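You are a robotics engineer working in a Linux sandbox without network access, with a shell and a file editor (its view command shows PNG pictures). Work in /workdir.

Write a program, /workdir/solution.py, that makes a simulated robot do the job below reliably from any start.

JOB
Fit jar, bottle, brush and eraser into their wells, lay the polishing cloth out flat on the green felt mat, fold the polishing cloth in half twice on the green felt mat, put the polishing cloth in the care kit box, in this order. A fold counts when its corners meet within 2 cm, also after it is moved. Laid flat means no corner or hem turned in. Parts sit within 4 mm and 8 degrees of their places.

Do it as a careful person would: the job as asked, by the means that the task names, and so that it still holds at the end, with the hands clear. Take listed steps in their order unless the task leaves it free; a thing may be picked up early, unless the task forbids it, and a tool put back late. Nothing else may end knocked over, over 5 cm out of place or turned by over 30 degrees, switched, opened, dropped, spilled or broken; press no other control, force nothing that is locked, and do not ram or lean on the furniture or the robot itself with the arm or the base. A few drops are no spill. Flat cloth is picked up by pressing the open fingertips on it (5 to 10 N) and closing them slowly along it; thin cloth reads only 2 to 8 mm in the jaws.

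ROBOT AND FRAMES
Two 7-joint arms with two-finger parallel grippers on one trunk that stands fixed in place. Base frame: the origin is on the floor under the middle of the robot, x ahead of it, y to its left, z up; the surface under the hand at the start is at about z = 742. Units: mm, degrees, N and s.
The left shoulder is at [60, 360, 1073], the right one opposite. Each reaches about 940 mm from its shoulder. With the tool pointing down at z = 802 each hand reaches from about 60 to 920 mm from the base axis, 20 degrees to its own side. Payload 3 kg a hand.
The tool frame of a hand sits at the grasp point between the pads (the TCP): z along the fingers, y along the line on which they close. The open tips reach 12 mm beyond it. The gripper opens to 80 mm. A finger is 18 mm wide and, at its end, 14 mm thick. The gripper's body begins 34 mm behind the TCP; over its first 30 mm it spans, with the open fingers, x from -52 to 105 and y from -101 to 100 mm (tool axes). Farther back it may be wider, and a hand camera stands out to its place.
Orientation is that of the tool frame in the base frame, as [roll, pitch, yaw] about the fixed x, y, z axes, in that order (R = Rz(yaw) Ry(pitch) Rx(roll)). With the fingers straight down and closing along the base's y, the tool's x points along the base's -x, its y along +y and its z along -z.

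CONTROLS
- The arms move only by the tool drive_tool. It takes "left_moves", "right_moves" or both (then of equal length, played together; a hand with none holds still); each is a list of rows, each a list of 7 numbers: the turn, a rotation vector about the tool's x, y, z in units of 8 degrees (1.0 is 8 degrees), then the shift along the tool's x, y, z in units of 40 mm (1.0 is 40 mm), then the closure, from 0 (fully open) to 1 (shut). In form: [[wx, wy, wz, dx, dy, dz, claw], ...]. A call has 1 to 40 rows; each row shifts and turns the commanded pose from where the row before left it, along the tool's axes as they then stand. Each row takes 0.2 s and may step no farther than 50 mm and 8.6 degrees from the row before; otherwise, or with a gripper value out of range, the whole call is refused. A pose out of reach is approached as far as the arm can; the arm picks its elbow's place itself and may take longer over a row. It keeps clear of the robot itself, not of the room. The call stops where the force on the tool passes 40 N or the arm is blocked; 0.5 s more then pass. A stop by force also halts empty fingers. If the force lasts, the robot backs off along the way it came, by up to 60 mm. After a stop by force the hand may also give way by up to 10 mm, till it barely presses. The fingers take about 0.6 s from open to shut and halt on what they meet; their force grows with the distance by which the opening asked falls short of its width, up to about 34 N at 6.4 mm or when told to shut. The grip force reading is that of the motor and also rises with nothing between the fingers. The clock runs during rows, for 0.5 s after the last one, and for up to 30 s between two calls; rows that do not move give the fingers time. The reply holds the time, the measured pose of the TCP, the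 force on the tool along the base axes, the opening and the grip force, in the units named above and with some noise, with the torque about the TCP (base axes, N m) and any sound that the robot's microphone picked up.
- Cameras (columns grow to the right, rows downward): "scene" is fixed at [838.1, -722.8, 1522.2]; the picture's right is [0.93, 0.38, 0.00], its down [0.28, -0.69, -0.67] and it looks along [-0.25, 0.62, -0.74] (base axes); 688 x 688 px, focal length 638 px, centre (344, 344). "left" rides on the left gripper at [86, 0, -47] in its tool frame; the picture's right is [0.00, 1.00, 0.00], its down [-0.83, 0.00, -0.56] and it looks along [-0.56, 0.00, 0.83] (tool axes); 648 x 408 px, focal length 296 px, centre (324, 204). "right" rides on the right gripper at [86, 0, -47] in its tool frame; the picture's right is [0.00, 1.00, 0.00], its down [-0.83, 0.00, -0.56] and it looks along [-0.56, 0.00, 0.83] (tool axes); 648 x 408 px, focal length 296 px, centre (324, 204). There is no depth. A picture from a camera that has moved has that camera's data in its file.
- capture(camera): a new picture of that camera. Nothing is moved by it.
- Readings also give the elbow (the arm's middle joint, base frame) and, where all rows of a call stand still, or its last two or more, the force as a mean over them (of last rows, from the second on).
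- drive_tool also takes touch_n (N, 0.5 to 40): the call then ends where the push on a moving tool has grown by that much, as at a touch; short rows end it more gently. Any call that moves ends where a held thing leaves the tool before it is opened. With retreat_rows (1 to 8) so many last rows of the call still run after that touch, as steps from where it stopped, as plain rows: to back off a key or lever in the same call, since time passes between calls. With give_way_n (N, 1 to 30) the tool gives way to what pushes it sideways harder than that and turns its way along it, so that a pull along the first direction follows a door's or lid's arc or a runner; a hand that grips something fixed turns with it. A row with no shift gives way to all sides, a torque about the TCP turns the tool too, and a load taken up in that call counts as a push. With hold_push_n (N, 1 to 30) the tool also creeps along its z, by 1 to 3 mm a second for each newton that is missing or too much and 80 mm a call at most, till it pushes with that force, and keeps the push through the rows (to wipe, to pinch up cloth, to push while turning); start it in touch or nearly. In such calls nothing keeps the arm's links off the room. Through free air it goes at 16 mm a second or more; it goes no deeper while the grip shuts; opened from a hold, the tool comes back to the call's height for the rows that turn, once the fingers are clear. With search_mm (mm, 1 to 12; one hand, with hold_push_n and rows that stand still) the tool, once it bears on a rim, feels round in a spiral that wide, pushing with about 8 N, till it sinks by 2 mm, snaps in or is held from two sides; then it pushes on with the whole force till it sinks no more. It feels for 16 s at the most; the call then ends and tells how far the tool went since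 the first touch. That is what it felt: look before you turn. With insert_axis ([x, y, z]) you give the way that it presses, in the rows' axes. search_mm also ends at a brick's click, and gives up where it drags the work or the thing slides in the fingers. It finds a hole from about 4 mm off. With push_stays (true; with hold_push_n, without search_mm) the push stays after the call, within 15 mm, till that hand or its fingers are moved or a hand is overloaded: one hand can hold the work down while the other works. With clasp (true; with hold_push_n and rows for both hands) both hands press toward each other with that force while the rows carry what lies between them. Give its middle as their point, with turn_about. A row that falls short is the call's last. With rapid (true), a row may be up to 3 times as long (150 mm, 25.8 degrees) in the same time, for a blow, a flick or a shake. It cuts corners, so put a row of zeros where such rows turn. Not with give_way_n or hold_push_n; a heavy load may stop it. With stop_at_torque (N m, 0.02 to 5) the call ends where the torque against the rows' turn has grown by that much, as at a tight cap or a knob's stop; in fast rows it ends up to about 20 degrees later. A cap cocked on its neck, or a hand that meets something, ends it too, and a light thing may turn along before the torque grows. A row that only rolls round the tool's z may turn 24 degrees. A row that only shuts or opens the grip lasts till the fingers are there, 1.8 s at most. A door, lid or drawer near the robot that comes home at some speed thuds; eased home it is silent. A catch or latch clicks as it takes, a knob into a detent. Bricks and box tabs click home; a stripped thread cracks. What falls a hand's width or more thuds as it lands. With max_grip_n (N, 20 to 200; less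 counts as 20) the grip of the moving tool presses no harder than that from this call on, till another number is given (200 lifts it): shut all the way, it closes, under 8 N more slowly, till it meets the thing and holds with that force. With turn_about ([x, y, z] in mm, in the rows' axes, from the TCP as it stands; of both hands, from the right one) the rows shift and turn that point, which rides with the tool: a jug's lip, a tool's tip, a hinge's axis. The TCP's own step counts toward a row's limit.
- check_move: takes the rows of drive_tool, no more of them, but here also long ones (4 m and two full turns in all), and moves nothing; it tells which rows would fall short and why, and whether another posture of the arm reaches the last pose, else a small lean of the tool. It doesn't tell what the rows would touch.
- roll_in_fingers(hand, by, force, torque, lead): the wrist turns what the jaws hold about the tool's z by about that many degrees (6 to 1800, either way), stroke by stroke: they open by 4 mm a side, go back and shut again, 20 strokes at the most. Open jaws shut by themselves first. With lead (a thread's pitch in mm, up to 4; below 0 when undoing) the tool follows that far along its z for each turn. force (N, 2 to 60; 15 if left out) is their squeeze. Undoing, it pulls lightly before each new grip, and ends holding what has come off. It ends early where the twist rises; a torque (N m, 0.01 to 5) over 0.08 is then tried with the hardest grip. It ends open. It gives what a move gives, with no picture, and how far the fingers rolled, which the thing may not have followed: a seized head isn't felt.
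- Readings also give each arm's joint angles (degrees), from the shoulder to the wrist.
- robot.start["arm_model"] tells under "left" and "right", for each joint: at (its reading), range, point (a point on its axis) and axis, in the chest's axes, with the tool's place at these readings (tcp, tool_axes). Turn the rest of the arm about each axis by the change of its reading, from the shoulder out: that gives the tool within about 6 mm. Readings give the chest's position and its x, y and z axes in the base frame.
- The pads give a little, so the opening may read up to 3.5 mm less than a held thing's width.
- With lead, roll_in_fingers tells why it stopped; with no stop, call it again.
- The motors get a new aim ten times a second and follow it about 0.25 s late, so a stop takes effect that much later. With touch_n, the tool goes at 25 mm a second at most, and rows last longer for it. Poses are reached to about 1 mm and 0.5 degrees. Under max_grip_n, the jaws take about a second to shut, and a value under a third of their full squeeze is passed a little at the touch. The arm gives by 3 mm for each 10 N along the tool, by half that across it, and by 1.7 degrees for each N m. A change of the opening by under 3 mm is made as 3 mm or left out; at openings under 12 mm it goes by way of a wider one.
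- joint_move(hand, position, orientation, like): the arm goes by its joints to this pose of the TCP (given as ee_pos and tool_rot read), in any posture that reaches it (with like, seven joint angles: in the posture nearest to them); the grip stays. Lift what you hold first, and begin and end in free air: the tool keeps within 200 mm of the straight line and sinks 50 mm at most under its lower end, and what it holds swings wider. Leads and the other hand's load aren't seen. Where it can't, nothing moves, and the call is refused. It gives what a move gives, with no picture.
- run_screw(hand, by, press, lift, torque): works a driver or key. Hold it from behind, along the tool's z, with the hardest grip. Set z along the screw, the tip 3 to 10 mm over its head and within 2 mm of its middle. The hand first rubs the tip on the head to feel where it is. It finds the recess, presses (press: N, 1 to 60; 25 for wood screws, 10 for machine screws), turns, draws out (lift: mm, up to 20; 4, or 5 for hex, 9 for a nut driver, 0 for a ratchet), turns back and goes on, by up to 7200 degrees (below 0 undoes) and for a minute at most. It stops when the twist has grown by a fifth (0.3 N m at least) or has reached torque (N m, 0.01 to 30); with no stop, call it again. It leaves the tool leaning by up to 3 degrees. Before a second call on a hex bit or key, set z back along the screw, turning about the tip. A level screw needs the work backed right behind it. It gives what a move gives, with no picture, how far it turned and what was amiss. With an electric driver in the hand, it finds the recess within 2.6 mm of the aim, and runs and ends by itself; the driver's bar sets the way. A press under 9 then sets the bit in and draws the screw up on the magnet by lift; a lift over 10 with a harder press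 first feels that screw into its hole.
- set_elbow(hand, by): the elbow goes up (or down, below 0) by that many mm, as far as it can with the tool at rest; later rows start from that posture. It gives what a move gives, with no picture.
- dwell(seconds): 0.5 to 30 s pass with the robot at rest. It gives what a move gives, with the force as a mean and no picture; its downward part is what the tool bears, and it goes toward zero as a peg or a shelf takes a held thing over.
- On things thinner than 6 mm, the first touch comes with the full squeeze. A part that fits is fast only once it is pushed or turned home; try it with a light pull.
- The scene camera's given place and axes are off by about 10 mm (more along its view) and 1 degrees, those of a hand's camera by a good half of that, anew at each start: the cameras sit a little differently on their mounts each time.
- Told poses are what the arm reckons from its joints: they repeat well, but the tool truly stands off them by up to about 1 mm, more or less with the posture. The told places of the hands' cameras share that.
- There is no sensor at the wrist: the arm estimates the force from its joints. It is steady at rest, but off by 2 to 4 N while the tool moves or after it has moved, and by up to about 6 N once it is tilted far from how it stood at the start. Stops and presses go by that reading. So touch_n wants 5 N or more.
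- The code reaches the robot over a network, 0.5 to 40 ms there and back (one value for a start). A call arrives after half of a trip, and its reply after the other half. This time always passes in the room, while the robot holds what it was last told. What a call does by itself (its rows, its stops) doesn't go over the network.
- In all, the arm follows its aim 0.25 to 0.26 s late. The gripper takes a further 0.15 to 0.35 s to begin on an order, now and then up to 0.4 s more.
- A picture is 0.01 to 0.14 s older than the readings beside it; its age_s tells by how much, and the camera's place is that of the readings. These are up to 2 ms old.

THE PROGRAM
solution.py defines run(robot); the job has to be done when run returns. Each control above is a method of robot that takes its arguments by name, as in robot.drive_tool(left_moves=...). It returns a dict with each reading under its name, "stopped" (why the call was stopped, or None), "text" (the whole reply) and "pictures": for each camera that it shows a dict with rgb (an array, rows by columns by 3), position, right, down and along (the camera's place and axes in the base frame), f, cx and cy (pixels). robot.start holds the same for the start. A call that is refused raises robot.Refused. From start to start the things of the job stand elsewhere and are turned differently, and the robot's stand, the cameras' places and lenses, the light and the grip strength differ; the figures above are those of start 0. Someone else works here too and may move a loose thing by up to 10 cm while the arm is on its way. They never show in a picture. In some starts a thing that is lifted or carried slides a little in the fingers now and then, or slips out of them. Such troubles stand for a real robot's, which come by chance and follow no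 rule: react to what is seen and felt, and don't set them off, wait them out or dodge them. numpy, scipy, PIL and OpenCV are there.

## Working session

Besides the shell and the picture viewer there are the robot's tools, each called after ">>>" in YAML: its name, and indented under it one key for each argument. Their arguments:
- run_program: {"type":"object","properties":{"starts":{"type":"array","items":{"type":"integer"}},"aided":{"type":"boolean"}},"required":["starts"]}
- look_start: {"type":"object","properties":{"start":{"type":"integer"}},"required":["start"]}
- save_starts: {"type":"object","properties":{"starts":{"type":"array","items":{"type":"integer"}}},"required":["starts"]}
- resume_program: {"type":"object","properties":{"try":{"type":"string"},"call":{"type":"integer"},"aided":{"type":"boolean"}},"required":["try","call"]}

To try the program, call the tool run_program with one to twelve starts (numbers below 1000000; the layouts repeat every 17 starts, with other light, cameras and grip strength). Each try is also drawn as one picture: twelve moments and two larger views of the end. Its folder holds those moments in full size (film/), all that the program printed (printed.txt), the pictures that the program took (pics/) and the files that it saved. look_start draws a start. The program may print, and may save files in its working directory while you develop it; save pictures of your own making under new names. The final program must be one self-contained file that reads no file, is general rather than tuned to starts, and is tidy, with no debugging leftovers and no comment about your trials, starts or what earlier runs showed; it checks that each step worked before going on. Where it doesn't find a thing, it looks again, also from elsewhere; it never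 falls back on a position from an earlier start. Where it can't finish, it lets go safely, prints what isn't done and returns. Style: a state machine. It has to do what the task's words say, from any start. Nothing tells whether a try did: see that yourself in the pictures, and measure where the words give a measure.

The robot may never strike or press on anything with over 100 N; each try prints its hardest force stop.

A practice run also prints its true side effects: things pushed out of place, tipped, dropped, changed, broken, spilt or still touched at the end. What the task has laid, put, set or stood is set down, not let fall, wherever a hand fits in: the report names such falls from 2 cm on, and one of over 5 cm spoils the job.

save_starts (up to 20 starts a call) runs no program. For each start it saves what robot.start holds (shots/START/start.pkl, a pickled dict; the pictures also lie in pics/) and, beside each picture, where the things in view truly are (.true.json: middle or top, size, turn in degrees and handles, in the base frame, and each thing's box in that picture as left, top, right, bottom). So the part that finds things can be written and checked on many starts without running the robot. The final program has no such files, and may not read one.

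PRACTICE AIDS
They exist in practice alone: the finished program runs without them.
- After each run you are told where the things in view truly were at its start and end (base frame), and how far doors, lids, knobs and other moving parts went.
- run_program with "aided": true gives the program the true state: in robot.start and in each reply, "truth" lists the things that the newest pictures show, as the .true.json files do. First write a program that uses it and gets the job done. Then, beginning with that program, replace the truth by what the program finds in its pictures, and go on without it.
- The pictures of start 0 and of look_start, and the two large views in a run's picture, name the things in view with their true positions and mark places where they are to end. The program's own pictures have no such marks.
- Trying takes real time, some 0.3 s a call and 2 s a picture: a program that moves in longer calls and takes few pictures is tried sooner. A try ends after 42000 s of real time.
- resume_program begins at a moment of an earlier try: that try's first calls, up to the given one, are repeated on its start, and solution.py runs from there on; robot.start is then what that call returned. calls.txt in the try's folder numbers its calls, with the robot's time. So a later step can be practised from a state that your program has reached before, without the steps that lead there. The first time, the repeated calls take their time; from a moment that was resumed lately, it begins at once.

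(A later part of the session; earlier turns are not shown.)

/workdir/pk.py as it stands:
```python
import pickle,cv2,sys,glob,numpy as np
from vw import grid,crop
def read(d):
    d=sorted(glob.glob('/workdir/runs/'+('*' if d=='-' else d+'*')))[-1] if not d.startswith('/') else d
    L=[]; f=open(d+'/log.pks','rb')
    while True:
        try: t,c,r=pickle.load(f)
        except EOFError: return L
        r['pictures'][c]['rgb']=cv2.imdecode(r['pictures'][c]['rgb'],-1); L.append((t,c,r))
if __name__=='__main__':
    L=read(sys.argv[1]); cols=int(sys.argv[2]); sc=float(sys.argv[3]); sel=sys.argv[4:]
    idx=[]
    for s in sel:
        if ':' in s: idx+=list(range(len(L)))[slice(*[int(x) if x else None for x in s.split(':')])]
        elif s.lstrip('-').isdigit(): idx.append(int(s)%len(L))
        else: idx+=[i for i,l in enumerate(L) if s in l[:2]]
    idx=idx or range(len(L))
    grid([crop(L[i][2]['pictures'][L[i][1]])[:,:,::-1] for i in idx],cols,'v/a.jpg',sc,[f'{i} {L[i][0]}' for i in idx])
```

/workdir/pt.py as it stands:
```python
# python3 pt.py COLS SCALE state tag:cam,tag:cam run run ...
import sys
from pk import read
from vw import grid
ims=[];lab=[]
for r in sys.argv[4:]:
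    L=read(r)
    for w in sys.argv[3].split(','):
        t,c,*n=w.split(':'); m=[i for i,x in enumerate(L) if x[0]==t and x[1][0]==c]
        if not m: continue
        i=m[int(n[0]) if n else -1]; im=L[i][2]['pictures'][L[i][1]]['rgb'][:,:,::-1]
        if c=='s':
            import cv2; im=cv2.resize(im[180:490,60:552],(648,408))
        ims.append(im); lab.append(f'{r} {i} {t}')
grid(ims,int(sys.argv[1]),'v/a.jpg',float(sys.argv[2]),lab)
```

>>> run_program:
  starts: [197,198,199,200,201,202,203,204,205,206,207,208]
  aided: true

```text
start 197: the program ran to its end; ended at 384 s after 271 calls; force stops 0; side effects: none; picture: runs/096_start197/film.png
truly, at the start (base frame, mm): shoe cream jar middle [737.0, -102.0, 763.0], turned 55.0 degrees; sole wash bottle middle [649.0, -152.0, 788.0], turned -33.0 degrees; polish brush middle [583.0, -143.0, 760.0], turned -86.0 degrees; suede eraser middle [587.0, -61.0, 758.0], turned -165.0 degrees; polishing cloth middle [727.0, 243.0, 753.0], its own corners [[623.0, 332.0, 744.0], [550.0, 220.0, 743.0], [834.0, 187.0, 743.0], [899.0, 280.0, 749.0]], 39% lying open; green felt mat top [710.0, -15.0, 742.0], turned 90.0 degrees; care kit box top [616.0, -320.0, 746.0], turned -90.0 degrees; care kit box middle [655.0, -320.0, 755.0], turned -90.0 degrees
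truly, at the end (base frame, mm): shoe cream jar middle [757.0, -253.0, 771.0], turned 54.0 degrees; sole wash bottle middle [758.0, -312.0, 796.0], turned -33.0 degrees; polish brush middle [773.0, -378.0, 768.0], turned -90.0 degrees; suede eraser middle [735.0, -377.0, 766.0], turned 90.0 degrees; polishing cloth middle [610.0, -314.0, 753.0], its own corners [[671.0, -226.0, 749.0], [673.0, -226.0, 747.0], [680.0, -247.0, 747.0], [663.0, -264.0, 752.0]], 26% lying open; green felt mat top [710.0, -15.0, 742.0], turned 90.0 degrees; care kit box top [616.0, -320.0, 746.0], turned -90.0 degrees; number one cube middle [580.0, 540.0, 754.0], turned -96.0 degrees; harbour style block middle [642.0, 545.0, 754.0], turned -87.0 degrees; care kit box middle [655.0, -320.0, 755.0], turned -90.0 degrees; sale header middle [780.0, 560.0, 781.0], turned -90.0 degrees
smooth_cloth smooth_cloth centre_cloth fold_once fold_twice VARIANT 197 inset 72 lean 45
fold_twice VARIANT 197 inset 72 lean 45
fold_twice VARIANT 197 inset 72 lean 45
take_packet stow_packet check_packet check_parts Done.

start 198: the program ran to its end; ended at 326 s after 237 calls; force stops 0; side effects: none; picture: runs/096_start198/film.png
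truly, at the start (base frame, mm): shoe cream jar middle [764.0, -85.0, 763.0], turned 102.0 degrees; sole wash bottle middle [612.0, 65.0, 788.0], turned -176.0 degrees; polish brush middle [702.0, -7.0, 760.0], turned -34.0 degrees; suede eraser middle [555.0, 121.0, 758.0], turned -164.0 degrees; polishing cloth middle [719.0, 317.0, 753.0], its own corners [[605.0, 393.0, 744.0], [543.0, 277.0, 743.0], [832.0, 273.0, 743.0], [884.0, 377.0, 748.0]], 39% lying open; green felt mat top [710.0, 35.0, 742.0], turned 90.0 degrees; care kit box top [616.0, -270.0, 746.0], turned -90.0 degrees; care kit box middle [655.0, -270.0, 755.0], turned -90.0 degrees
truly, at the end (base frame, mm): shoe cream jar middle [757.0, -204.0, 771.0], turned 102.0 degrees; sole wash bottle middle [758.0, -261.0, 796.0], turned -177.0 degrees; polish brush middle [774.0, -327.0, 768.0], turned -90.0 degrees; suede eraser middle [736.0, -327.0, 766.0], turned 90.0 degrees; polishing cloth middle [614.0, -258.0, 753.0], its own corners [[674.0, -171.0, 749.0], [673.0, -171.0, 747.0], [697.0, -203.0, 747.0], [654.0, -186.0, 752.0]], 29% lying open; green felt mat top [710.0, 35.0, 742.0], turned 90.0 degrees; care kit box top [616.0, -270.0, 746.0], turned -90.0 degrees; number one cube middle [580.0, 590.0, 754.0], turned -96.0 degrees; harbour style block middle [642.0, 595.0, 754.0], turned -87.0 degrees; dune style block middle [580.0, 680.0, 754.0], turned -90.0 degrees; care kit box middle [655.0, -270.0, 755.0], turned -90.0 degrees; number zero cube middle [642.0, 680.0, 754.0], turned -82.0 degrees
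smooth_cloth smooth_cloth centre_cloth fold_once fold_twice VARIANT 198 inset 52 lean 0
take_packet stow_packet check_packet check_parts Done.

start 199: the program ran to its end; ended at 500 s after 352 calls; force stops 0; side effects: none; picture: runs/096_start199/film.png
truly, at the start (base frame, mm): shoe cream jar middle [666.0, 25.0, 763.0], turned -87.0 degrees; sole wash bottle middle [520.0, -205.0, 788.0], turned 9.0 degrees; polish brush middle [651.0, -115.0, 760.0], turned 160.0 degrees; suede eraser middle [566.0, -117.0, 758.0], turned -175.0 degrees; polishing cloth middle [714.0, 209.0, 753.0], its own corners [[621.0, 310.0, 744.0], [534.0, 209.0, 743.0], [813.0, 140.0, 743.0], [889.0, 227.0, 749.0]], 39% lying open; green felt mat top [710.0, -65.0, 742.0], turned 90.0 degrees; care kit box top [616.0, -370.0, 746.0], turned -90.0 degrees; care kit box middle [655.0, -370.0, 755.0], turned -90.0 degrees; harbour style block middle [642.0, 495.0, 754.0], turned -87.0 degrees; number one cube middle [580.0, 490.0, 754.0], turned -96.0 degrees; sale header middle [780.0, 510.0, 781.0], turned -90.0 degrees; header rack middle [780.0, 510.0, 750.0], turned -90.0 degrees; number zero cube middle [642.0, 580.0, 754.0], turned -82.0 degrees; meadow style block middle [704.0, 580.0, 754.0], turned -88.0 degrees; dune style block middle [580.0, 580.0, 754.0], turned -90.0 degrees
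truly, at the end (base frame, mm): shoe cream jar middle [757.0, -303.0, 771.0], turned -87.0 degrees; sole wash bottle middle [758.0, -362.0, 796.0], turned 9.0 degrees; polish brush middle [773.0, -427.0, 768.0], turned -90.0 degrees; suede eraser middle [734.0, -427.0, 766.0], turned 90.0 degrees; polishing cloth middle [603.0, -356.0, 752.0], its own corners [[653.0, -271.0, 770.0], [657.0, -271.0, 766.0], [673.0, -288.0, 747.0], [662.0, -293.0, 755.0]], 29% lying open; green felt mat top [710.0, -65.0, 742.0], turned 90.0 degrees; care kit box top [616.0, -370.0, 746.0], turned -90.0 degrees; number one cube middle [580.0, 490.0, 754.0], turned -96.0 degrees; dune style block middle [580.0, 580.0, 754.0], turned -90.0 degrees; harbour style block middle [642.0, 495.0, 754.0], turned -87.0 degrees; number zero cube middle [642.0, 580.0, 754.0], turned -82.0 degrees; care kit box middle [655.0, -370.0, 755.0], turned -90.0 degrees; meadow style block middle [704.0, 580.0, 754.0], turned -88.0 degrees; sale header middle [780.0, 510.0, 781.0], turned -90.0 degrees; header rack middle [780.0, 510.0, 750.0], turned -90.0 degrees
inspect_part smooth_cloth smooth_cloth centre_cloth fold_once fold_twice VARIANT 199 inset 72 lean 0
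fold_twice VARIANT 199 inset 72 lean 0
fold_twice VARIANT 199 inset 72 lean 0
fold_twice VARIANT 199 inset 72 lean 0
fold_twice VARIANT 199 inset 72 lean 0
take_packet stow_packet check_packet check_parts Done.

start 200: the program ran to its end; ended at 360 s after 268 calls; force stops 0; side effects: none; picture: runs/096_start200/film.png
truly, at the start (base frame, mm): shoe cream jar middle [706.0, 69.0, 763.0], turned 170.0 degrees; sole wash bottle middle [784.0, -78.0, 788.0], turned -11.0 degrees; polish brush middle [726.0, -147.0, 760.0], turned -179.0 degrees; suede eraser middle [636.0, 81.0, 758.0], turned 128.0 degrees; polishing cloth middle [753.0, 277.0, 753.0], its own corners [[628.0, 332.0, 744.0], [587.0, 206.0, 743.0], [872.0, 253.0, 743.0], [907.0, 364.0, 749.0]], 39% lying open; green felt mat top [760.0, -15.0, 742.0], turned 90.0 degrees; care kit box top [666.0, -320.0, 746.0], turned -90.0 degrees; care kit box middle [705.0, -320.0, 755.0], turned -90.0 degrees; number one cube middle [630.0, 540.0, 754.0], turned -96.0 degrees; harbour style block middle [692.0, 545.0, 754.0], turned -87.0 degrees
truly, at the end (base frame, mm): shoe cream jar middle [807.0, -254.0, 771.0], turned 170.0 degrees; sole wash bottle middle [808.0, -312.0, 796.0], turned -12.0 degrees; polish brush middle [823.0, -377.0, 768.0], turned -91.0 degrees; suede eraser middle [785.0, -377.0, 766.0], turned 90.0 degrees; polishing cloth middle [669.0, -325.0, 755.0], its own corners [[752.0, -260.0, 747.0], [734.0, -260.0, 747.0], [747.0, -271.0, 747.0], [744.0, -254.0, 750.0]], 26% lying open; green felt mat top [760.0, -15.0, 742.0], turned 90.0 degrees; care kit box top [666.0, -320.0, 746.0], turned -90.0 degrees; number one cube middle [630.0, 540.0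, 754.0], turned -96.0 degrees; dune style block middle [630.0, 630.0, 754.0], turned -90.0 degrees; harbour style block middle [692.0, 545.0, 754.0], turned -87.0 degrees; number zero cube middle [692.0, 630.0, 754.0], turned -82.0 degrees; care kit box middle [705.0, -320.0, 755.0], turned -90.0 degrees
smooth_cloth smooth_cloth centre_cloth fold_once fold_twice VARIANT 200 inset 52 lean 24
fold_twice VARIANT 200 inset 52 lean 24
take_packet stow_packet check_packet check_parts Done.

start 201: the program ran to its end; ended at 315 s after 240 calls; force stops 0; side effects: none; picture: runs/096_start201/film.png
truly, at the start (base frame, mm): shoe cream jar middle [715.0, -62.0, 763.0], turned 164.0 degrees; sole wash bottle middle [607.0, -32.0, 788.0], turned -163.0 degrees; polish brush middle [508.0, -128.0, 760.0], turned 117.0 degrees; suede eraser middle [784.0, -142.0, 758.0], turned -76.0 degrees; polishing cloth middle [694.0, 143.0, 753.0], its own corners [[587.0, 227.0, 744.0], [517.0, 114.0, 743.0], [805.0, 93.0, 743.0], [864.0, 192.0, 750.0]], 39% lying open; green felt mat top [710.0, -115.0, 742.0], turned 90.0 degrees; care kit box top [616.0, -420.0, 746.0], turned -90.0 degrees; care kit box middle [655.0, -420.0, 755.0], turned -90.0 degrees; harbour style block middle [642.0, 445.0, 754.0], turned -87.0 degrees; number one cube middle [580.0, 440.0, 754.0], turned -96.0 degrees; sale header middle [780.0, 460.0, 781.0], turned -90.0 degrees; header rack middle [780.0, 460.0, 750.0], turned -90.0 degrees
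truly, at the end (base frame, mm): shoe cream jar middle [757.0, -354.0, 771.0], turned 165.0 degrees; sole wash bottle middle [758.0, -411.0, 796.0], turned -162.0 degrees; polish brush middle [774.0, -477.0, 768.0], turned 90.0 degrees; suede eraser middle [736.0, -477.0, 766.0], turned -90.0 degrees; polishing cloth middle [610.0, -418.0, 752.0], its own corners [[671.0, -335.0, 749.0], [668.0, -337.0, 747.0], [678.0, -341.0, 747.0], [654.0, -334.0, 752.0]], 27% lying open; green felt mat top [710.0, -115.0, 742.0], turned 90.0 degrees; care kit box top [616.0, -420.0, 746.0], turned -90.0 degrees; number one cube middle [580.0, 440.0, 754.0], turned -96.0 degrees; dune style block middle [580.0, 530.0, 754.0], turned -90.0 degrees; harbour style block middle [642.0, 445.0, 754.0], turned -87.0 degrees; care kit box middle [655.0, -420.0, 755.0], turned -90.0 degrees; sale header middle [780.0, 460.0, 781.0], turned -90.0 degrees; header rack middle [780.0, 460.0, 750.0], turned -90.0 degrees
smooth_cloth smooth_cloth centre_cloth fold_once fold_twice VARIANT 201 inset 72 lean 24
take_packet stow_packet check_packet check_parts Done.

start 202: the program ran to its end; ended at 375 s after 272 calls; force stops 0; side effects: none; picture: runs/096_start202/film.png
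truly, at the start (base frame, mm): shoe cream jar middle [718.0, -70.0, 763.0], turned -51.0 degrees; sole wash bottle middle [577.0, 77.0, 788.0], turned -21.0 degrees; polish brush middle [578.0, -12.0, 760.0], turned -5.0 degrees; suede eraser middle [709.0, 53.0, 758.0], turned -177.0 degrees; polishing cloth middle [725.0, 266.0, 753.0], its own corners [[624.0, 358.0, 744.0], [546.0, 250.0, 743.0], [830.0, 207.0, 743.0], [899.0, 296.0, 750.0]], 39% lying open; green felt mat top [710.0, 35.0, 742.0], turned 90.0 degrees; care kit box top [616.0, -270.0, 746.0], turned -90.0 degrees; care kit box middle [655.0, -270.0, 755.0], turned -90.0 degrees
truly, at the end (base frame, mm): shoe cream jar middle [757.0, -203.0, 771.0], turned -46.0 degrees; sole wash bottle middle [756.0, -261.0, 796.0], turned -21.0 degrees; polish brush middle [773.0, -327.0, 768.0], turned 90.0 degrees; suede eraser middle [734.0, -327.0, 766.0], turned 90.0 degrees; polishing cloth middle [627.0, -269.0, 753.0], its own corners [[709.0, -200.0, 747.0], [692.0, -204.0, 747.0], [706.0, -215.0, 747.0], [705.0, -208.0, 750.0]], 28% lying open; green felt mat top [710.0, 35.0, 742.0], turned 90.0 degrees; care kit box top [616.0, -270.0, 746.0], turned -90.0 degrees; number one cube middle [580.0, 590.0, 754.0], turned -96.0 degrees; harbour style block middle [642.0, 595.0, 754.0], turned -87.0 degrees; care kit box middle [655.0, -270.0, 755.0], turned -90.0 degrees
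inspect_part smooth_cloth smooth_cloth centre_cloth fold_once fold_twice VARIANT 202 inset 52 lean 45
fold_twice VARIANT 202 inset 52 lean 45
take_packet stow_packet check_packet check_parts Done.

start 203: the program ran to its end; ended at 349 s after 256 calls; force stops 0; side effects: none; picture: runs/096_start203/film.png
truly, at the start (base frame, mm): shoe cream jar middle [576.0, -161.0, 763.0], turned -24.0 degrees; sole wash bottle middle [564.0, -26.0, 788.0], turned 89.0 degrees; polish brush middle [755.0, -20.0, 760.0], turned 97.0 degrees; suede eraser middle [730.0, -126.0, 758.0], turned -45.0 degrees; polishing cloth middle [741.0, 130.0, 753.0], its own corners [[636.0, 217.0, 744.0], [563.0, 106.0, 743.0], [849.0, 75.0, 743.0], [914.0, 169.0, 750.0]], 39% lying open; green felt mat top [710.0, -65.0, 742.0], turned 90.0 degrees; care kit box top [616.0, -370.0, 746.0], turned -90.0 degrees; harbour style block middle [642.0, 495.0, 754.0], turned -87.0 degrees; number one cube middle [580.0, 490.0, 754.0], turned -96.0 degrees; sale header middle [780.0, 510.0, 781.0], turned -90.0 degrees; care kit box middle [655.0, -370.0, 755.0], turned -90.0 degrees; header rack middle [780.0, 510.0, 750.0], turned -90.0 degrees; number zero cube middle [642.0, 580.0, 754.0], turned -82.0 degrees; meadow style block middle [704.0, 580.0, 754.0], turned -88.0 degrees; dune style block middle [580.0, 580.0, 754.0], turned -90.0 degrees
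truly, at the end (base frame, mm): shoe cream jar middle [758.0, -305.0, 771.0], turned -24.0 degrees; sole wash bottle middle [757.0, -363.0, 796.0], turned 89.0 degrees; polish brush middle [774.0, -428.0, 768.0], turned 90.0 degrees; suede eraser middle [736.0, -429.0, 766.0], turned -90.0 degrees; polishing cloth middle [612.0, -369.0, 755.0], its own corners [[685.0, -291.0, 747.0], [663.0, -287.0, 747.0], [700.0, -315.0, 747.0], [669.0, -298.0, 751.0]], 27% lying open; green felt mat top [710.0, -65.0, 742.0], turned 90.0 degrees; care kit box top [617.0, -370.0, 746.0], turned -90.0 degrees; number one cube middle [580.0, 490.0, 754.0], turned -96.0 degrees; dune style block middle [580.0, 580.0, 754.0], turned -90.0 degrees; harbour style block middle [642.0, 495.0, 754.0], turned -87.0 degrees; number zero cube middle [642.0, 580.0, 754.0], turned -82.0 degrees; care kit box middle [656.0, -370.0, 755.0], turned -90.0 degrees; meadow style block middle [704.0, 580.0, 754.0], turned -88.0 degrees; sale header middle [780.0, 510.0, 781.0], turned -90.0 degrees; header rack middle [780.0, 510.0, 750.0], turned -90.0 degrees
smooth_cloth smooth_cloth centre_cloth fold_once fold_twice VARIANT 203 inset 72 lean 45
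fold_twice VARIANT 203 inset 72 lean 45
take_packet stow_packet check_packet check_parts Done.

start 204: the program ran to its end; ended at 371 s after 277 calls; force stops 0; side effects: none; picture: runs/096_start204/film.png
truly, at the start (base frame, mm): shoe cream jar middle [779.0, 176.0, 763.0], turned 117.0 degrees; sole wash bottle middle [700.0, -105.0, 788.0], turned -44.0 degrees; polish brush middle [730.0, 13.0, 760.0], turned -164.0 degrees; suede eraser middle [550.0, 39.0, 758.0], turned -73.0 degrees; polishing cloth middle [722.0, 338.0, 753.0], its own corners [[606.0, 411.0, 744.0], [550.0, 291.0, 743.0], [836.0, 298.0, 743.0], [887.0, 401.0, 749.0]], 40% lying open; green felt mat top [710.0, 35.0, 742.0], turned 90.0 degrees; care kit box top [616.0, -270.0, 746.0], turned -90.0 degrees; number one cube middle [580.0, 590.0, 754.0], turned -96.0 degrees; care kit box middle [655.0, -270.0, 755.0], turned -90.0 degrees; harbour style block middle [642.0, 595.0, 754.0], turned -87.0 degrees
truly, at the end (base frame, mm): shoe cream jar middle [756.0, -204.0, 771.0], turned 140.0 degrees; sole wash bottle middle [756.0, -261.0, 796.0], turned -44.0 degrees; polish brush middle [774.0, -328.0, 768.0], turned -90.0 degrees; suede eraser middle [736.0, -327.0, 766.0], turned -90.0 degrees; polishing cloth middle [613.0, -256.0, 753.0], its own corners [[684.0, -177.0, 748.0], [676.0, -174.0, 747.0], [691.0, -200.0, 747.0], [673.0, -192.0, 752.0]], 27% lying open; green felt mat top [710.0, 35.0, 742.0], turned 90.0 degrees; care kit box top [616.0, -270.0, 746.0], turned -90.0 degrees; number one cube middle [580.0, 590.0, 754.0], turned -96.0 degrees; harbour style block middle [642.0, 595.0, 754.0], turned -87.0 degrees; dune style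 block middle [580.0, 680.0, 754.0], turned -90.0 degrees; care kit box middle [655.0, -270.0, 755.0], turned -90.0 degrees; number zero cube middle [642.0, 680.0, 754.0], turned -82.0 degrees
stand_part inspect_part smooth_cloth smooth_cloth centre_cloth fold_once fold_twice VARIANT 204 inset 52 lean 0
fold_twice VARIANT 204 inset 52 lean 0
take_packet stow_packet check_packet check_parts Done.

start 205: the program ran to its end; ended at 372 s after 273 calls; force stops 0; side effects: none; picture: runs/096_start205/film.png
truly, at the start (base frame, mm): shoe cream jar middle [771.0, 137.0, 763.0], turned 8.0 degrees; sole wash bottle middle [644.0, 92.0, 788.0], turned 176.0 degrees; polish brush middle [727.0, -63.0, 760.0], turned -42.0 degrees; suede eraser middle [636.0, -26.0, 758.0], turned 113.0 degrees; polishing cloth middle [732.0, 289.0, 753.0], its own corners [[635.0, 385.0, 744.0], [553.0, 282.0, 743.0], [834.0, 224.0, 743.0], [907.0, 314.0, 749.0]], 39% lying open; green felt mat top [710.0, 35.0, 742.0], turned 90.0 degrees; care kit box top [616.0, -270.0, 746.0], turned -90.0 degrees; care kit box middle [655.0, -270.0, 755.0], turned -90.0 degrees
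truly, at the end (base frame, mm): shoe cream jar middle [757.0, -205.0, 771.0], turned -11.0 degrees; sole wash bottle middle [758.0, -262.0, 796.0], turned 176.0 degrees; polish brush middle [773.0, -328.0, 768.0], turned -90.0 degrees; suede eraser middle [736.0, -328.0, 766.0], turned 90.0 degrees; polishing cloth middle [612.0, -277.0, 753.0], its own corners [[682.0, -207.0, 748.0], [684.0, -211.0, 748.0], [690.0, -214.0, 747.0], [676.0, -201.0, 752.0]], 26% lying open; green felt mat top [710.0, 35.0, 742.0], turned 90.0 degrees; care kit box top [616.0, -270.0, 746.0], turned -90.0 degrees; number one cube middle [580.0, 590.0, 754.0], turned -96.0 degrees; harbour style block middle [642.0, 595.0, 754.0], turned -87.0 degrees; dune style block middle [580.0, 680.0, 754.0], turned -90.0 degrees; care kit box middle [655.0, -270.0, 755.0], turned -90.0 degrees; number zero cube middle [642.0, 680.0, 754.0], turned -82.0 degrees
stand_part inspect_part inspect_part smooth_cloth smooth_cloth centre_cloth fold_once fold_twice VARIANT 205 inset 72 lean 0
take_packet stow_packet check_packet check_parts Done.

start 206: the program ran to its end; ended at 474 s after 341 calls; force stops 0; side effects: none; picture: runs/096_start206/film.png
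truly, at the start (base frame, mm): shoe cream jar middle [651.0, -91.0, 763.0], turned 116.0 degrees; sole wash bottle middle [700.0, 81.0, 788.0], turned -176.0 degrees; polish brush middle [536.0, -148.0, 760.0], turned -88.0 degrees; suede eraser middle [670.0, -207.0, 758.0], turned -46.0 degrees; polishing cloth middle [694.0, 240.0, 753.0], its own corners [[586.0, 324.0, 744.0], [517.0, 210.0, 743.0], [804.0, 189.0, 743.0], [865.0, 286.0, 746.0]], 40% lying open; green felt mat top [710.0, -65.0, 742.0], turned 90.0 degrees; care kit box top [616.0, -370.0, 746.0], turned -90.0 degrees; number one cube middle [580.0, 490.0, 754.0], turned -96.0 degrees; harbour style block middle [642.0, 495.0, 754.0], turned -87.0 degrees; care kit box middle [655.0, -370.0, 755.0], turned -90.0 degrees; sale header middle [780.0, 510.0, 781.0], turned -90.0 degrees; dune style block middle [580.0, 580.0, 754.0], turned -90.0 degrees; header rack middle [780.0, 510.0, 750.0], turned -90.0 degrees; number zero cube middle [642.0, 580.0, 754.0], turned -82.0 degrees; meadow style block middle [704.0, 580.0, 754.0], turned -88.0 degrees
truly, at the end (base frame, mm): shoe cream jar middle [758.0, -304.0, 771.0], turned 112.0 degrees; sole wash bottle middle [758.0, -361.0, 796.0], turned -176.0 degrees; polish brush middle [774.0, -428.0, 768.0], turned -90.0 degrees; suede eraser middle [737.0, -428.0, 766.0], turned 90.0 degrees; polishing cloth middle [609.0, -363.0, 752.0], its own corners [[668.0, -278.0, 748.0], [671.0, -279.0, 747.0], [685.0, -301.0, 747.0], [676.0, -296.0, 752.0]], 28% lying open; green felt mat top [710.0, -65.0, 742.0], turned 90.0 degrees; care kit box top [617.0, -370.0, 746.0], turned -90.0 degrees; number one cube middle [580.0, 490.0, 754.0],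 turned -96.0 degrees; harbour style block middle [642.0, 495.0, 754.0], turned -87.0 degrees; care kit box middle [656.0, -370.0, 755.0], turned -90.0 degrees
inspect_part smooth_cloth smooth_cloth centre_cloth fold_once fold_twice VARIANT 206 inset 52 lean 24
fold_twice VARIANT 206 inset 52 lean 24
fold_twice VARIANT 206 inset 52 lean 24
fold_twice VARIANT 206 inset 52 lean 24
take_packet stow_packet check_packet check_parts Done.

start 207: the program ran to its end; ended at 395 s after 297 calls; force stops 0; side effects: none; picture: runs/096_start207/film.png
truly, at the start (base frame, mm): shoe cream jar middle [721.0, 160.0, 763.0], turned -170.0 degrees; sole wash bottle middle [563.0, -6.0, 788.0], turned 32.0 degrees; polish brush middle [727.0, 20.0, 760.0], turned -111.0 degrees; suede eraser middle [626.0, 75.0, 758.0], turned 134.0 degrees; polishing cloth middle [723.0, 269.0, 753.0], its own corners [[615.0, 352.0, 744.0], [546.0, 240.0, 743.0], [833.0, 218.0, 743.0], [892.0, 317.0, 747.0]], 38% lying open; green felt mat top [710.0, 35.0, 742.0], turned 90.0 degrees; care kit box top [616.0, -270.0, 746.0], turned -90.0 degrees; care kit box middle [655.0, -270.0, 755.0], turned -90.0 degrees; number one cube middle [580.0, 590.0, 754.0], turned -96.0 degrees; harbour style block middle [642.0, 595.0, 754.0], turned -87.0 degrees; sale header middle [780.0, 610.0, 781.0], turned -90.0 degrees
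truly, at the end (base frame, mm): sole wash bottle middle [757.0, -262.0, 796.0], turned 32.0 degrees; polish brush middle [772.0, -327.0, 768.0], turned -91.0 degrees; suede eraser middle [734.0, -328.0, 766.0], turned 90.0 degrees; polishing cloth middle [612.0, -270.0, 752.0], its own corners [[700.0, -194.0, 747.0], [651.0, -191.0, 747.0], [666.0, -200.0, 747.0], [700.0, -208.0, 749.0]], 29% lying open; green felt mat top [710.0, 35.0, 742.0], turned 90.0 degrees; care kit box top [616.0, -270.0, 746.0], turned -90.0 degrees; number one cube middle [580.0, 590.0, 754.0], turned -96.0 degrees; harbour style block middle [642.0, 595.0, 754.0], turned -87.0 degrees; dune style block middle [580.0, 680.0, 754.0], turned -90.0 degrees; care kit box middle [655.0, -270.0, 755.0], turned -90.0 degrees; number zero cube middle [642.0, 680.0, 754.0], turned -82.0 degrees
smooth_cloth smooth_cloth centre_cloth fold_once fold_twice VARIANT 207 inset 72 lean 24
take_packet stow_packet check_packet check_parts Done.

start 208: the program ran to its end; ended at 461 s after 318 calls; force stops 0; side effects: none; picture: runs/096_start208/film.png
truly, at the start (base frame, mm): shoe cream jar middle [574.0, 50.0, 763.0], turned 173.0 degrees; sole wash bottle middle [753.0, 34.0, 788.0], turned 107.0 degrees; polish brush middle [727.0, -106.0, 760.0], turned 113.0 degrees; suede eraser middle [575.0, -182.0, 758.0], turned 45.0 degrees; polishing cloth middle [705.0, 216.0, 753.0], its own corners [[593.0, 294.0, 744.0], [530.0, 177.0, 743.0], [818.0, 170.0, 743.0], [873.0, 269.0, 750.0]], 38% lying open; green felt mat top [710.0, -65.0, 742.0], turned 90.0 degrees; care kit box top [616.0, -370.0, 746.0], turned -90.0 degrees; number one cube middle [580.0, 490.0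, 754.0], turned -96.0 degrees; care kit box middle [655.0, -370.0, 755.0], turned -90.0 degrees; harbour style block middle [642.0, 495.0, 754.0], turned -87.0 degrees
truly, at the end (base frame, mm): shoe cream jar middle [757.0, -304.0, 771.0], turned 173.0 degrees; sole wash bottle middle [757.0, -361.0, 796.0], turned 107.0 degrees; polish brush middle [774.0, -428.0, 768.0], turned 90.0 degrees; suede eraser middle [735.0, -428.0, 766.0], turned 90.0 degrees; polishing cloth middle [604.0, -378.0, 754.0], its own corners [[653.0, -291.0, 749.0], [656.0, -290.0, 747.0], [688.0, -315.0, 747.0], [653.0, -304.0, 752.0]], 27% lying open; green felt mat top [710.0, -65.0, 742.0], turned 90.0 degrees; care kit box top [616.0, -370.0, 746.0], turned -90.0 degrees; number one cube middle [580.0, 490.0, 754.0], turned -96.0 degrees; dune style block middle [580.0, 580.0, 754.0], turned -90.0 degrees; harbour style block middle [642.0, 495.0, 754.0], turned -87.0 degrees; number zero cube middle [642.0, 580.0, 754.0], turned -82.0 degrees; care kit box middle [655.0, -370.0, 755.0], turned -90.0 degrees; meadow style block middle [704.0, 580.0, 754.0], turned -88.0 degrees; sale header middle [780.0, 510.0, 781.0], turned -90.0 degrees; header rack middle [780.0, 510.0, 750.0], turned -90.0 degrees
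inspect_part stand_part inspect_part stand_part inspect_part smooth_cloth smooth_cloth centre_cloth fold_once fold_twice VARIANT 208 inset 52 lean 45
fold_twice VARIANT 208 inset 52 lean 45
take_packet stow_packet check_packet check_parts Done.
```

```bash
cd /workdir && python3 fs.py 096 Dgath,Slift,Swall,Sin,Sdown,corner,take_,Sout | cut -c1-110
```

```text
197  inset 72 lean 45  inset 72 lean 45  inset 72 lean 45
   strip   c0 665,253 | 4,-303,2 5,-299,2 7,7,2  
   Dlift   c0 669,248 | 2,-288,2 7,-271,3 14,-12,2  o [2.3
   strip   c0 670,250 | 1,-296,2 5,-288,3 14,-11,3  
   Dlift   c0 679,230 | 1,-254,2 8,-234,3 13,-20,2  o [2.8
   strip   c0 681,245 | -1,-284,2 8,-267,3 14,-16,3  
   Dlift   c0 680,232 | -2,-255,2 8,-229,3 12,-18,3  o [3.2
   hang    c0 669,142 | -2,-11,11 -5,-24,32 9,9,27 M36 
   over    c0 677,124 | -5,-2,1 -3,-27,1 10,-18,6 M27 
   after   c0 676,124 | -6,-2,1 -2,-27,1 9,-18,6 M27 
   Sgath   c0 675,127 | -5,-2,1 -2,-27,1 2,-15,6 M27 
   check   c0 671,-226 | 2,0,5 9,-21,5 -8,-38,10 M39 
198  inset 52 lean 0
   strip   c0 665,251 | 6,-302,2 8,-295,3 2,10,1  
   Dlift   c0 681,229 | 3,-257,3 16,-234,1 4,3,3  o [3.1
   hang    c0 710,154 | -2,-4,27 9,-15,53 -22,17,24 M53 
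   over    c0 722,82 | -15,2,3 -28,-28,1 -26,14,7 M42 
   after   c0 723,82 | -16,2,2 -29,-28,1 -26,15,5 M43 
   Sgath   c0 724,83 | -16,2,1 -29,-31,1 -28,14,5 M45 
   check   c0 674,-171 | -1,0,5 23,-32,5 -20,-15,10 M46 
199  inset 72 lean 0  inset 72 lean 0  inset 72 lean 0  inset 72 lean 0  inset 72 lean 0
   strip   c0 678,252 | -16,-301,2 -13,-295,3 3,10,1  
   Dlift   c0 681,253 | -16,-293,2 -5,-273,2 4,-11,2  o [2.1
   strip   c0 681,256 | -16,-301,2 -10,-291,2 7,-2,3  
   Dlift   c0 682,254 | -15,-292,2 -7,-274,3 7,-12,3  o [2.4
   strip   c0 683,257 | -16,-299,2 -11,-290,3 10,-11,3  
   Dlift   c0 684,243 | -12,-266,2 -7,-257,3 9,-17,2  o [14.0
   strip   c0 686,251 | -14,-283,2 -10,-275,3 8,-15,4  
   Dlift   c0 688,240 | -12,-259,2 -8,-252,3 8,-16,3  o [14.7
   strip   c0 688,241 | -13,-272,2 -8,-265,3 8,-15,4  
   Dlift   c0 691,231 | -12,-250,2 -9,-236,3 6,-18,2  o [3.1
   hang    c0 669,137 | 0,-5,10 9,-11,35 14,12,31 M30 
   over    c0 682,103 | -5,-4,1 2,-35,1 4,-20,5 M35 
   after   c0 682,103 | -5,-4,1 2,-35,1 4,-19,6 M35 
   Sgath   c0 679,106 | -4,-4,1 4,-35,1 5,-20,6 M35 
   check   c0 653,-271 | 4,0,24 20,-17,5 9,-22,13 M34 
200  inset 52 lean 24  inset 52 lean 24
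   strip   c0 717,253 | 2,-302,3 6,-296,3 3,11,1  
   Dlift   c0 725,244 | 5,-281,3 12,-265,3 9,-6,3  o [2.2
   strip   c0 723,252 | 5,-297,3 12,-283,2 4,5,3  
   Dlift   c0 734,232 | 13,-251,3 19,-237,3 5,3,2  o [3.8
      ! fold_twice (row 9: the arm is stretched; short by 6.0 mm and 0.0 degrees)

   hang    c0 756,150 | -8,-4,21 -3,-4,37 1,15,26 M22 
   over    c0 762,99 | -17,2,1 -1,-25,1 0,3,3 M31 
   after   c0 762,100 | -17,1,1 -1,-26,1 0,4,4 M31 
   Sgath   c0 760,107 | -17,0,1 1,-28,1 -2,4,4 M33 
   check   c0 752,-260 | -18,0,5 -5,-11,5 -8,6,8 M18 
201  inset 72 lean 24
   strip   c0 677,247 | -12,-302,3 -10,-299,5 5,6,2  
   Dlift   c0 688,224 | -9,-255,3 -7,-251,5 5,5,2  o [4.4
   hang    c0 682,152 | -2,-14,16 2,-15,21 -9,31,19 M47 
   over    c0 686,104 | -10,-2,1 -3,-12,1 -9,10,1 M22 
   after   c0 686,104 | -10,-2,1 -3,-12,1 -9,10,1 M22 
   Sgath   c0 681,110 | -10,-3,1 -2,-13,1 -10,8,1 M22 
   check   c0 671,-335 | -3,-2,5 7,-6,5 -17,1,10 M25 
202  inset 52 lean 45  inset 52 lean 45
   strip   c0 663,252 | 5,-303,2 8,-297,3 4,8,1  
   Dlift   c0 668,248 | 7,-287,2 14,-272,2 15,-15,2  o [2.2
   strip   c0 665,254 | 7,-300,2 9,-297,3 12,-3,3  
   Dlift   c0 685,230 | -3,-253,2 -2,-252,3 10,-7,2  o [3.8
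   hang    c0 715,151 | -3,0,32 -1,-17,39 -1,25,40 M42 
   over    c0 723,98 | -18,8,1 -9,-11,1 -3,-2,4 M21 
   after   c0 723,99 | -17,8,1 -9,-12,1 -2,-2,4 M21 
   Sgath   c0 725,102 | -19,6,1 -11,-15,1 -2,-1,3 M22 
   check   c0 709,-200 | -17,-4,5 -3,-15,5 -4,-8,8 M17 
203  inset 72 lean 45  inset 72 lean 45
   strip   c0 667,254 | 4,-304,4 6,-299,5 5,6,2  
   Dlift   c0 685,228 | -3,-251,4 9,-232,1 5,4,2  o [2.9
   strip   c0 685,239 | -3,-273,4 11,-255,2 5,4,2  
   Dlift   c0 699,211 | -7,-225,4 10,-195,4 1,0,3  o [3.4
   hang    c0 696,145 | -10,-7,25 7,-14,53 -1,24,34 M43 
   over    c0 698,114 | -39,-24,1 -7,-53,1 -5,3,1 M56 
   after   c0 698,113 | -40,-24,1 -6,-50,1 -4,5,2 M55 
   Sgath   c0 694,113 | -37,-25,1 -1,-49,1 -5,5,2 M54 
   check   c0 685,-291 | -22,4,5 15,-24,5 -16,-7,9 M46 
204  inset 52 lean 0  inset 52 lean 0
   strip   c0 668,257 | -6,-305,1 -4,-303,3 6,3,2  
   Dlift   c0 673,250 | -3,-286,1 3,-274,3 16,-17,2  o [2.2
   strip   c0 672,255 | -5,-297,1 0,-290,3 17,-14,3  
   Dlift   c0 691,231 | -12,-252,1 2,-228,2 12,-24,2  o [3.3
   hang    c0 700,147 | -5,3,20 -16,-34,42 -4,16,38 M51 
   over    c0 695,91 | -33,-15,1 -4,-28,1 -5,-10,5 M36 
   after   c0 695,92 | -32,-16,1 -4,-29,1 -5,-10,5 M35 
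   Sgath   c0 695,91 | -33,-16,1 -3,-28,1 -5,-10,5 M36 
   check   c0 684,-177 | -8,3,5 7,-23,5 -11,-15,10 M30 
205  inset 72 lean 0
   strip   c0 662,254 | 9,-303,2 11,-299,3 5,7,2  
   Dlift   c0 675,230 | 10,-251,2 12,-247,3 6,5,2  o [3.4
   hang    c0 671,177 | 8,-20,18 10,-36,25 -5,21,15 M59 
   over    c0 681,98 | -1,-7,1 6,-18,1 0,6,2 M24 
   after   c0 681,97 | 0,-8,1 7,-18,1 0,6,2 M25 
   Sgath   c0 682,95 | 0,-8,1 7,-18,1 -2,7,1 M26 
   check   c0 682,-207 | 2,-4,6 8,-7,5 -6,6,10 M19 
206  inset 52 lean 24  inset 52 lean 24  inset 52 lean 24  inset 52 lean 24
   strip   c0 680,255 | -18,-303,2 -16,-299,3 5,5,2  
   Dlift   c0 684,250 | -15,-288,3 -9,-276,3 14,-16,2  o [2.3
   strip   c0 684,255 | -17,-298,2 -15,-293,3 15,-13,3  
   Dlift   c0 692,243 | -15,-274,2 -13,-268,3 14,-18,3  o [2.3
   strip   c0 691,250 | -19,-290,2 -17,-286,3 12,-10,3  
   Dlift   c0 700,230 | -19,-250,2 -17,-247,3 10,-15,2  o [12.8
   strip   c0 697,246 | -20,-281,2 -19,-279,3 12,-10,3  
   Dlift   c0 704,230 | -19,-246,3 -13,-234,2 9,-19,3  o [3.5
   hang    c0 695,162 | 5,-4,16 8,-29,39 13,14,38 M43 
   over    c0 697,109 | -4,-6,1 3,-33,1 6,-21,6 M33 
   after   c0 697,110 | -4,-6,1 3,-34,1 6,-21,6 M34 
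   Sgath   c0 697,107 | -4,-6,1 3,-33,1 7,-21,7 M33 
   check   c0 668,-278 | 3,-1,5 17,-23,5 8,-18,10 M28 
207  inset 72 lean 24
   strip   c0 662,253 | 10,-302,2 12,-298,3 5,7,1  
   Dlift   c0 687,223 | -30,-256,2 -27,-253,3 5,4,2  o [3.5
   hang    c0 694,149 | -53,-29,11 -42,-36,18 -23,24,15 M65 
   over    c0 694,102 | -46,14,1 -34,1,1 -17,18,1 M48 
   after   c0 694,102 | -46,14,1 -34,2,1 -16,18,1 M48 
   Sgath   c0 707,100 | -45,18,1 -35,3,1 -11,12,2 M48 
   check   c0 700,-194 | -49,3,5 -34,-6,5 0,-14,7 M51 
208  inset 52 lean 45  inset 52 lean 45
   strip   c0 675,256 | -9,-302,3 -6,-298,3 4,7,1  
   Dlift   c0 679,251 | -7,-288,3 3,-271,3 13,-14,2  o [2.2
   strip   c0 678,254 | -8,-296,3 1,-282,3 12,-8,3  
   Dlift   c0 696,229 | -14,-249,3 0,-228,2 12,-20,2  o [3.7
   hang    c0 714,151 | -9,-13,26 6,-17,59 1,16,50 M38 
   over    c0 703,117 | -28,-13,1 -11,-58,1 0,-8,14 M59 
   after   c0 704,115 | -28,-11,1 -9,-55,1 -1,-9,19 M55 
   Sgath   c0 704,118 | -30,-15,1 7,-38,1 1,-11,4 M43 
   check   c0 653,-291 | 3,1,5 35,-24,5 0,-13,10 M42 
```

```bash
cd /workdir && python3 - <<'E'
from pk import read
L=read('081_start129')
print([(i,x[0],x[1][0]) for i,x in enumerate(L)][-28:])
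E
diff <(sed -n '/^def fold_twice/,/^Cloth/p;/^def square/,/^Cloth/p' runs/081_start129/solution.py) /dev/null | head -60; tail -c 3500 runs/081_start129/solution.py
```

```text
[(44, 'fold_twice', 'l'), (45, 'fold_twice', 'r'), (46, 'shut', 'l'), (47, 'shut', 'r'), (48, 'hanging', 'l'), (49, 'fold_twice', 'r'), (50, 'turn_packet', 'l'), (51, 'turn_packet', 'r'), (52, 'tapy', 'r'), (53, 'tapx', 'r'), (54, 'stow_cloth', 'r'), (55, 'above', 'r'), (56, 'down', 'r'), (57, 'gathered', 'r'), (58, 'shut', 'r'), (59, 'hanging', 'r'), (60, 'hanging', 's'), (61, 'over', 'r'), (62, 'over', 's'), (63, 'landing', 'r'), (64, 'landing', 's'), (65, 'laid', 'r'), (66, 'laid', 's'), (67, 'loosed', 'r'), (68, 'check_all', 'r'), (69, 'rest', 'r'), (70, 'check_all', 'r'), (71, 'rest', 'r')]
 SPY.say('   @',tag,t and t[0],t and t[-1],'o',[self.arms.opening(h) for h in hands if h in HANDS],self.arms.pose(hands[0])[:3].round().astype(int).tolist())
Job.show=show
N=int(os.getcwd().split('start')[-1])%12
DEPTH=(17,25,33)[N%3]; PIN=N//3%2; HANG=(0,-15)[N//6]
print('VARIANT depth',DEPTH,'pin',PIN,'hang',HANG)
def tap(self,point,facing,floor,depth,yaw,pitch=0):
    arms=self.arms; out=heading(facing)
    def at(way,z): return vec(*point+out*(way-pitch/5),z,yaw,pitch,0)
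    z=floor+TIP_LENGTH+pitch/10
    arms.travel({'right':at(20,z+25)},{'right':0},810)
    arms.go('right',at(20,z+4),step=10,rest=0)
    arms.go('right',at(20,z-1.5),step=3)
    arms.go('right',at(9-depth,z-1.5),step=5)
    arms.go('right',at(16-depth,z+3),at(16-depth,z+45),step=20,rest=0)
def turn_packet(self):
    c=self.cloth; arms=self.arms
    self.slide_cloth(vec(*c.centre,c.yaw),vec(self.home[0]-65,c.centre[1],0))
    c=self.see_cloth(); tip=c.corners(c.yaw)[3]
    f=LEFT+c.yaw; p=c.edge(f,-35,30)[0]; tap(self,p,f,MAT_Z,13,f,12); self.show('tapy','right')
    f=AHEAD+c.yaw; p=c.edge(f,35,30)[0]; tap(self,p,f,MAT_Z,13,f,12); self.show('tapx','right')
    return self.stow_cloth
def stow_cloth(self):
    c,arms=self.see_cloth(MAT_Z+6),self.arms; centre=self.box((*TRAY_CENTRE,0))[:2]
    _,tip,_,far=c.corners(c.yaw); yaw=bearing(far-tip); d=heading(yaw)
    first=vec(*tip+d*DEPTH,790,yaw,0,0)
    self.bring('right',at_height(first,TRAVEL_Z)); self.show('above','right')
    if PIN:
        pin=vec(*far-d*45,790,yaw-180+0,0,0)
        arms.travel({'left':pin},{'left':30}); self.bear_down({'left':pin},4)
    arms.go('right',first,step=25,rest=0)
    low=raised(touching(first),-2)
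    arms.go('right',raised(low,5),step=10,rest=0); arms.go('right',raised(low,-2),step=3)
    self.show('down','right')
    self.work_fingers({'right':raised(low,-2)},24)
    self.show('gathered','right')
    arms.go('right',raised(low,1.5),step=4)
    for _ in range(4):
        if not arms.set_gap({'right':0},max_grip_n=200): break
    self.show('shut','right')
    if PIN: arms.travel({'left':PARK['left']},{'left':FULL_OPENING})
    def on(s,z,p): return vec(*first[:2]+d*s,z,yaw,p,0)
    arms.go('right',on(0,790,0),on(20,860,HANG/2),on(55,935,HANG),on(60,985,HANG),step=18,rest=2); self.show('hanging','right','scene')
    def at(u,z,p=0): return vec(*centre-heading(self.box.yaw+45)*u,z,self.box.yaw+45,p,0)
    arms.go('right',at(-90,985,HANG),step=20,rest=4); self.show('over','right','scene')
    arms.go('right',at(-90,950,HANG),at(-35,920,HANG),at(25,870,HANG*.7),step=12); self.show('landing','right','scene')
    end=112-DEPTH
    arms.go('right',at(end-22,815,HANG*.3),at(end-4,775),at(end,763),step=10); self.show('laid','right','scene')
    arms.set_gap({'right':48},rows=3); self.show('loosed','right')
    arms.go('right',at(end,860),step=20)
    self.cloth.centre=centre
    return self.check_all
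def check_all(self):
    arms=self.arms; centre=self.box((*TRAY_CENTRE,0))[:2]
    def see():
        v=self.unscreened(self.look_at(centre-(40,0),1030,0)); self.show('rest','right'); return Silhouette([v],self.mat.origin,TRAY_FLOOR+3)
    c=see(); print('tray',(c.corners(c.yaw)-centre).round().tolist())
    if c.share<.2: return None
    f=LEFT+c.yaw; p=c.edge(f,0,30)[0]; room=(centre[1]+99)-p[1]; print('room',round(room))
    if room>24: tap(self,p-heading(f)*max(0,31-room),f,TRAY_FLOOR,13-max(0,31-room),f); see()
Job.turn_packet=turn_packet; Job.stow_cloth=stow_cloth; Job.check_all=check_all
```

```bash
cd /workdir && python3 pt.py 3 0.78 shut:l,hanging:l:0,tapy:r 081_start129 081_start130 081_start131 081_start132
```

```text
(no output)
```

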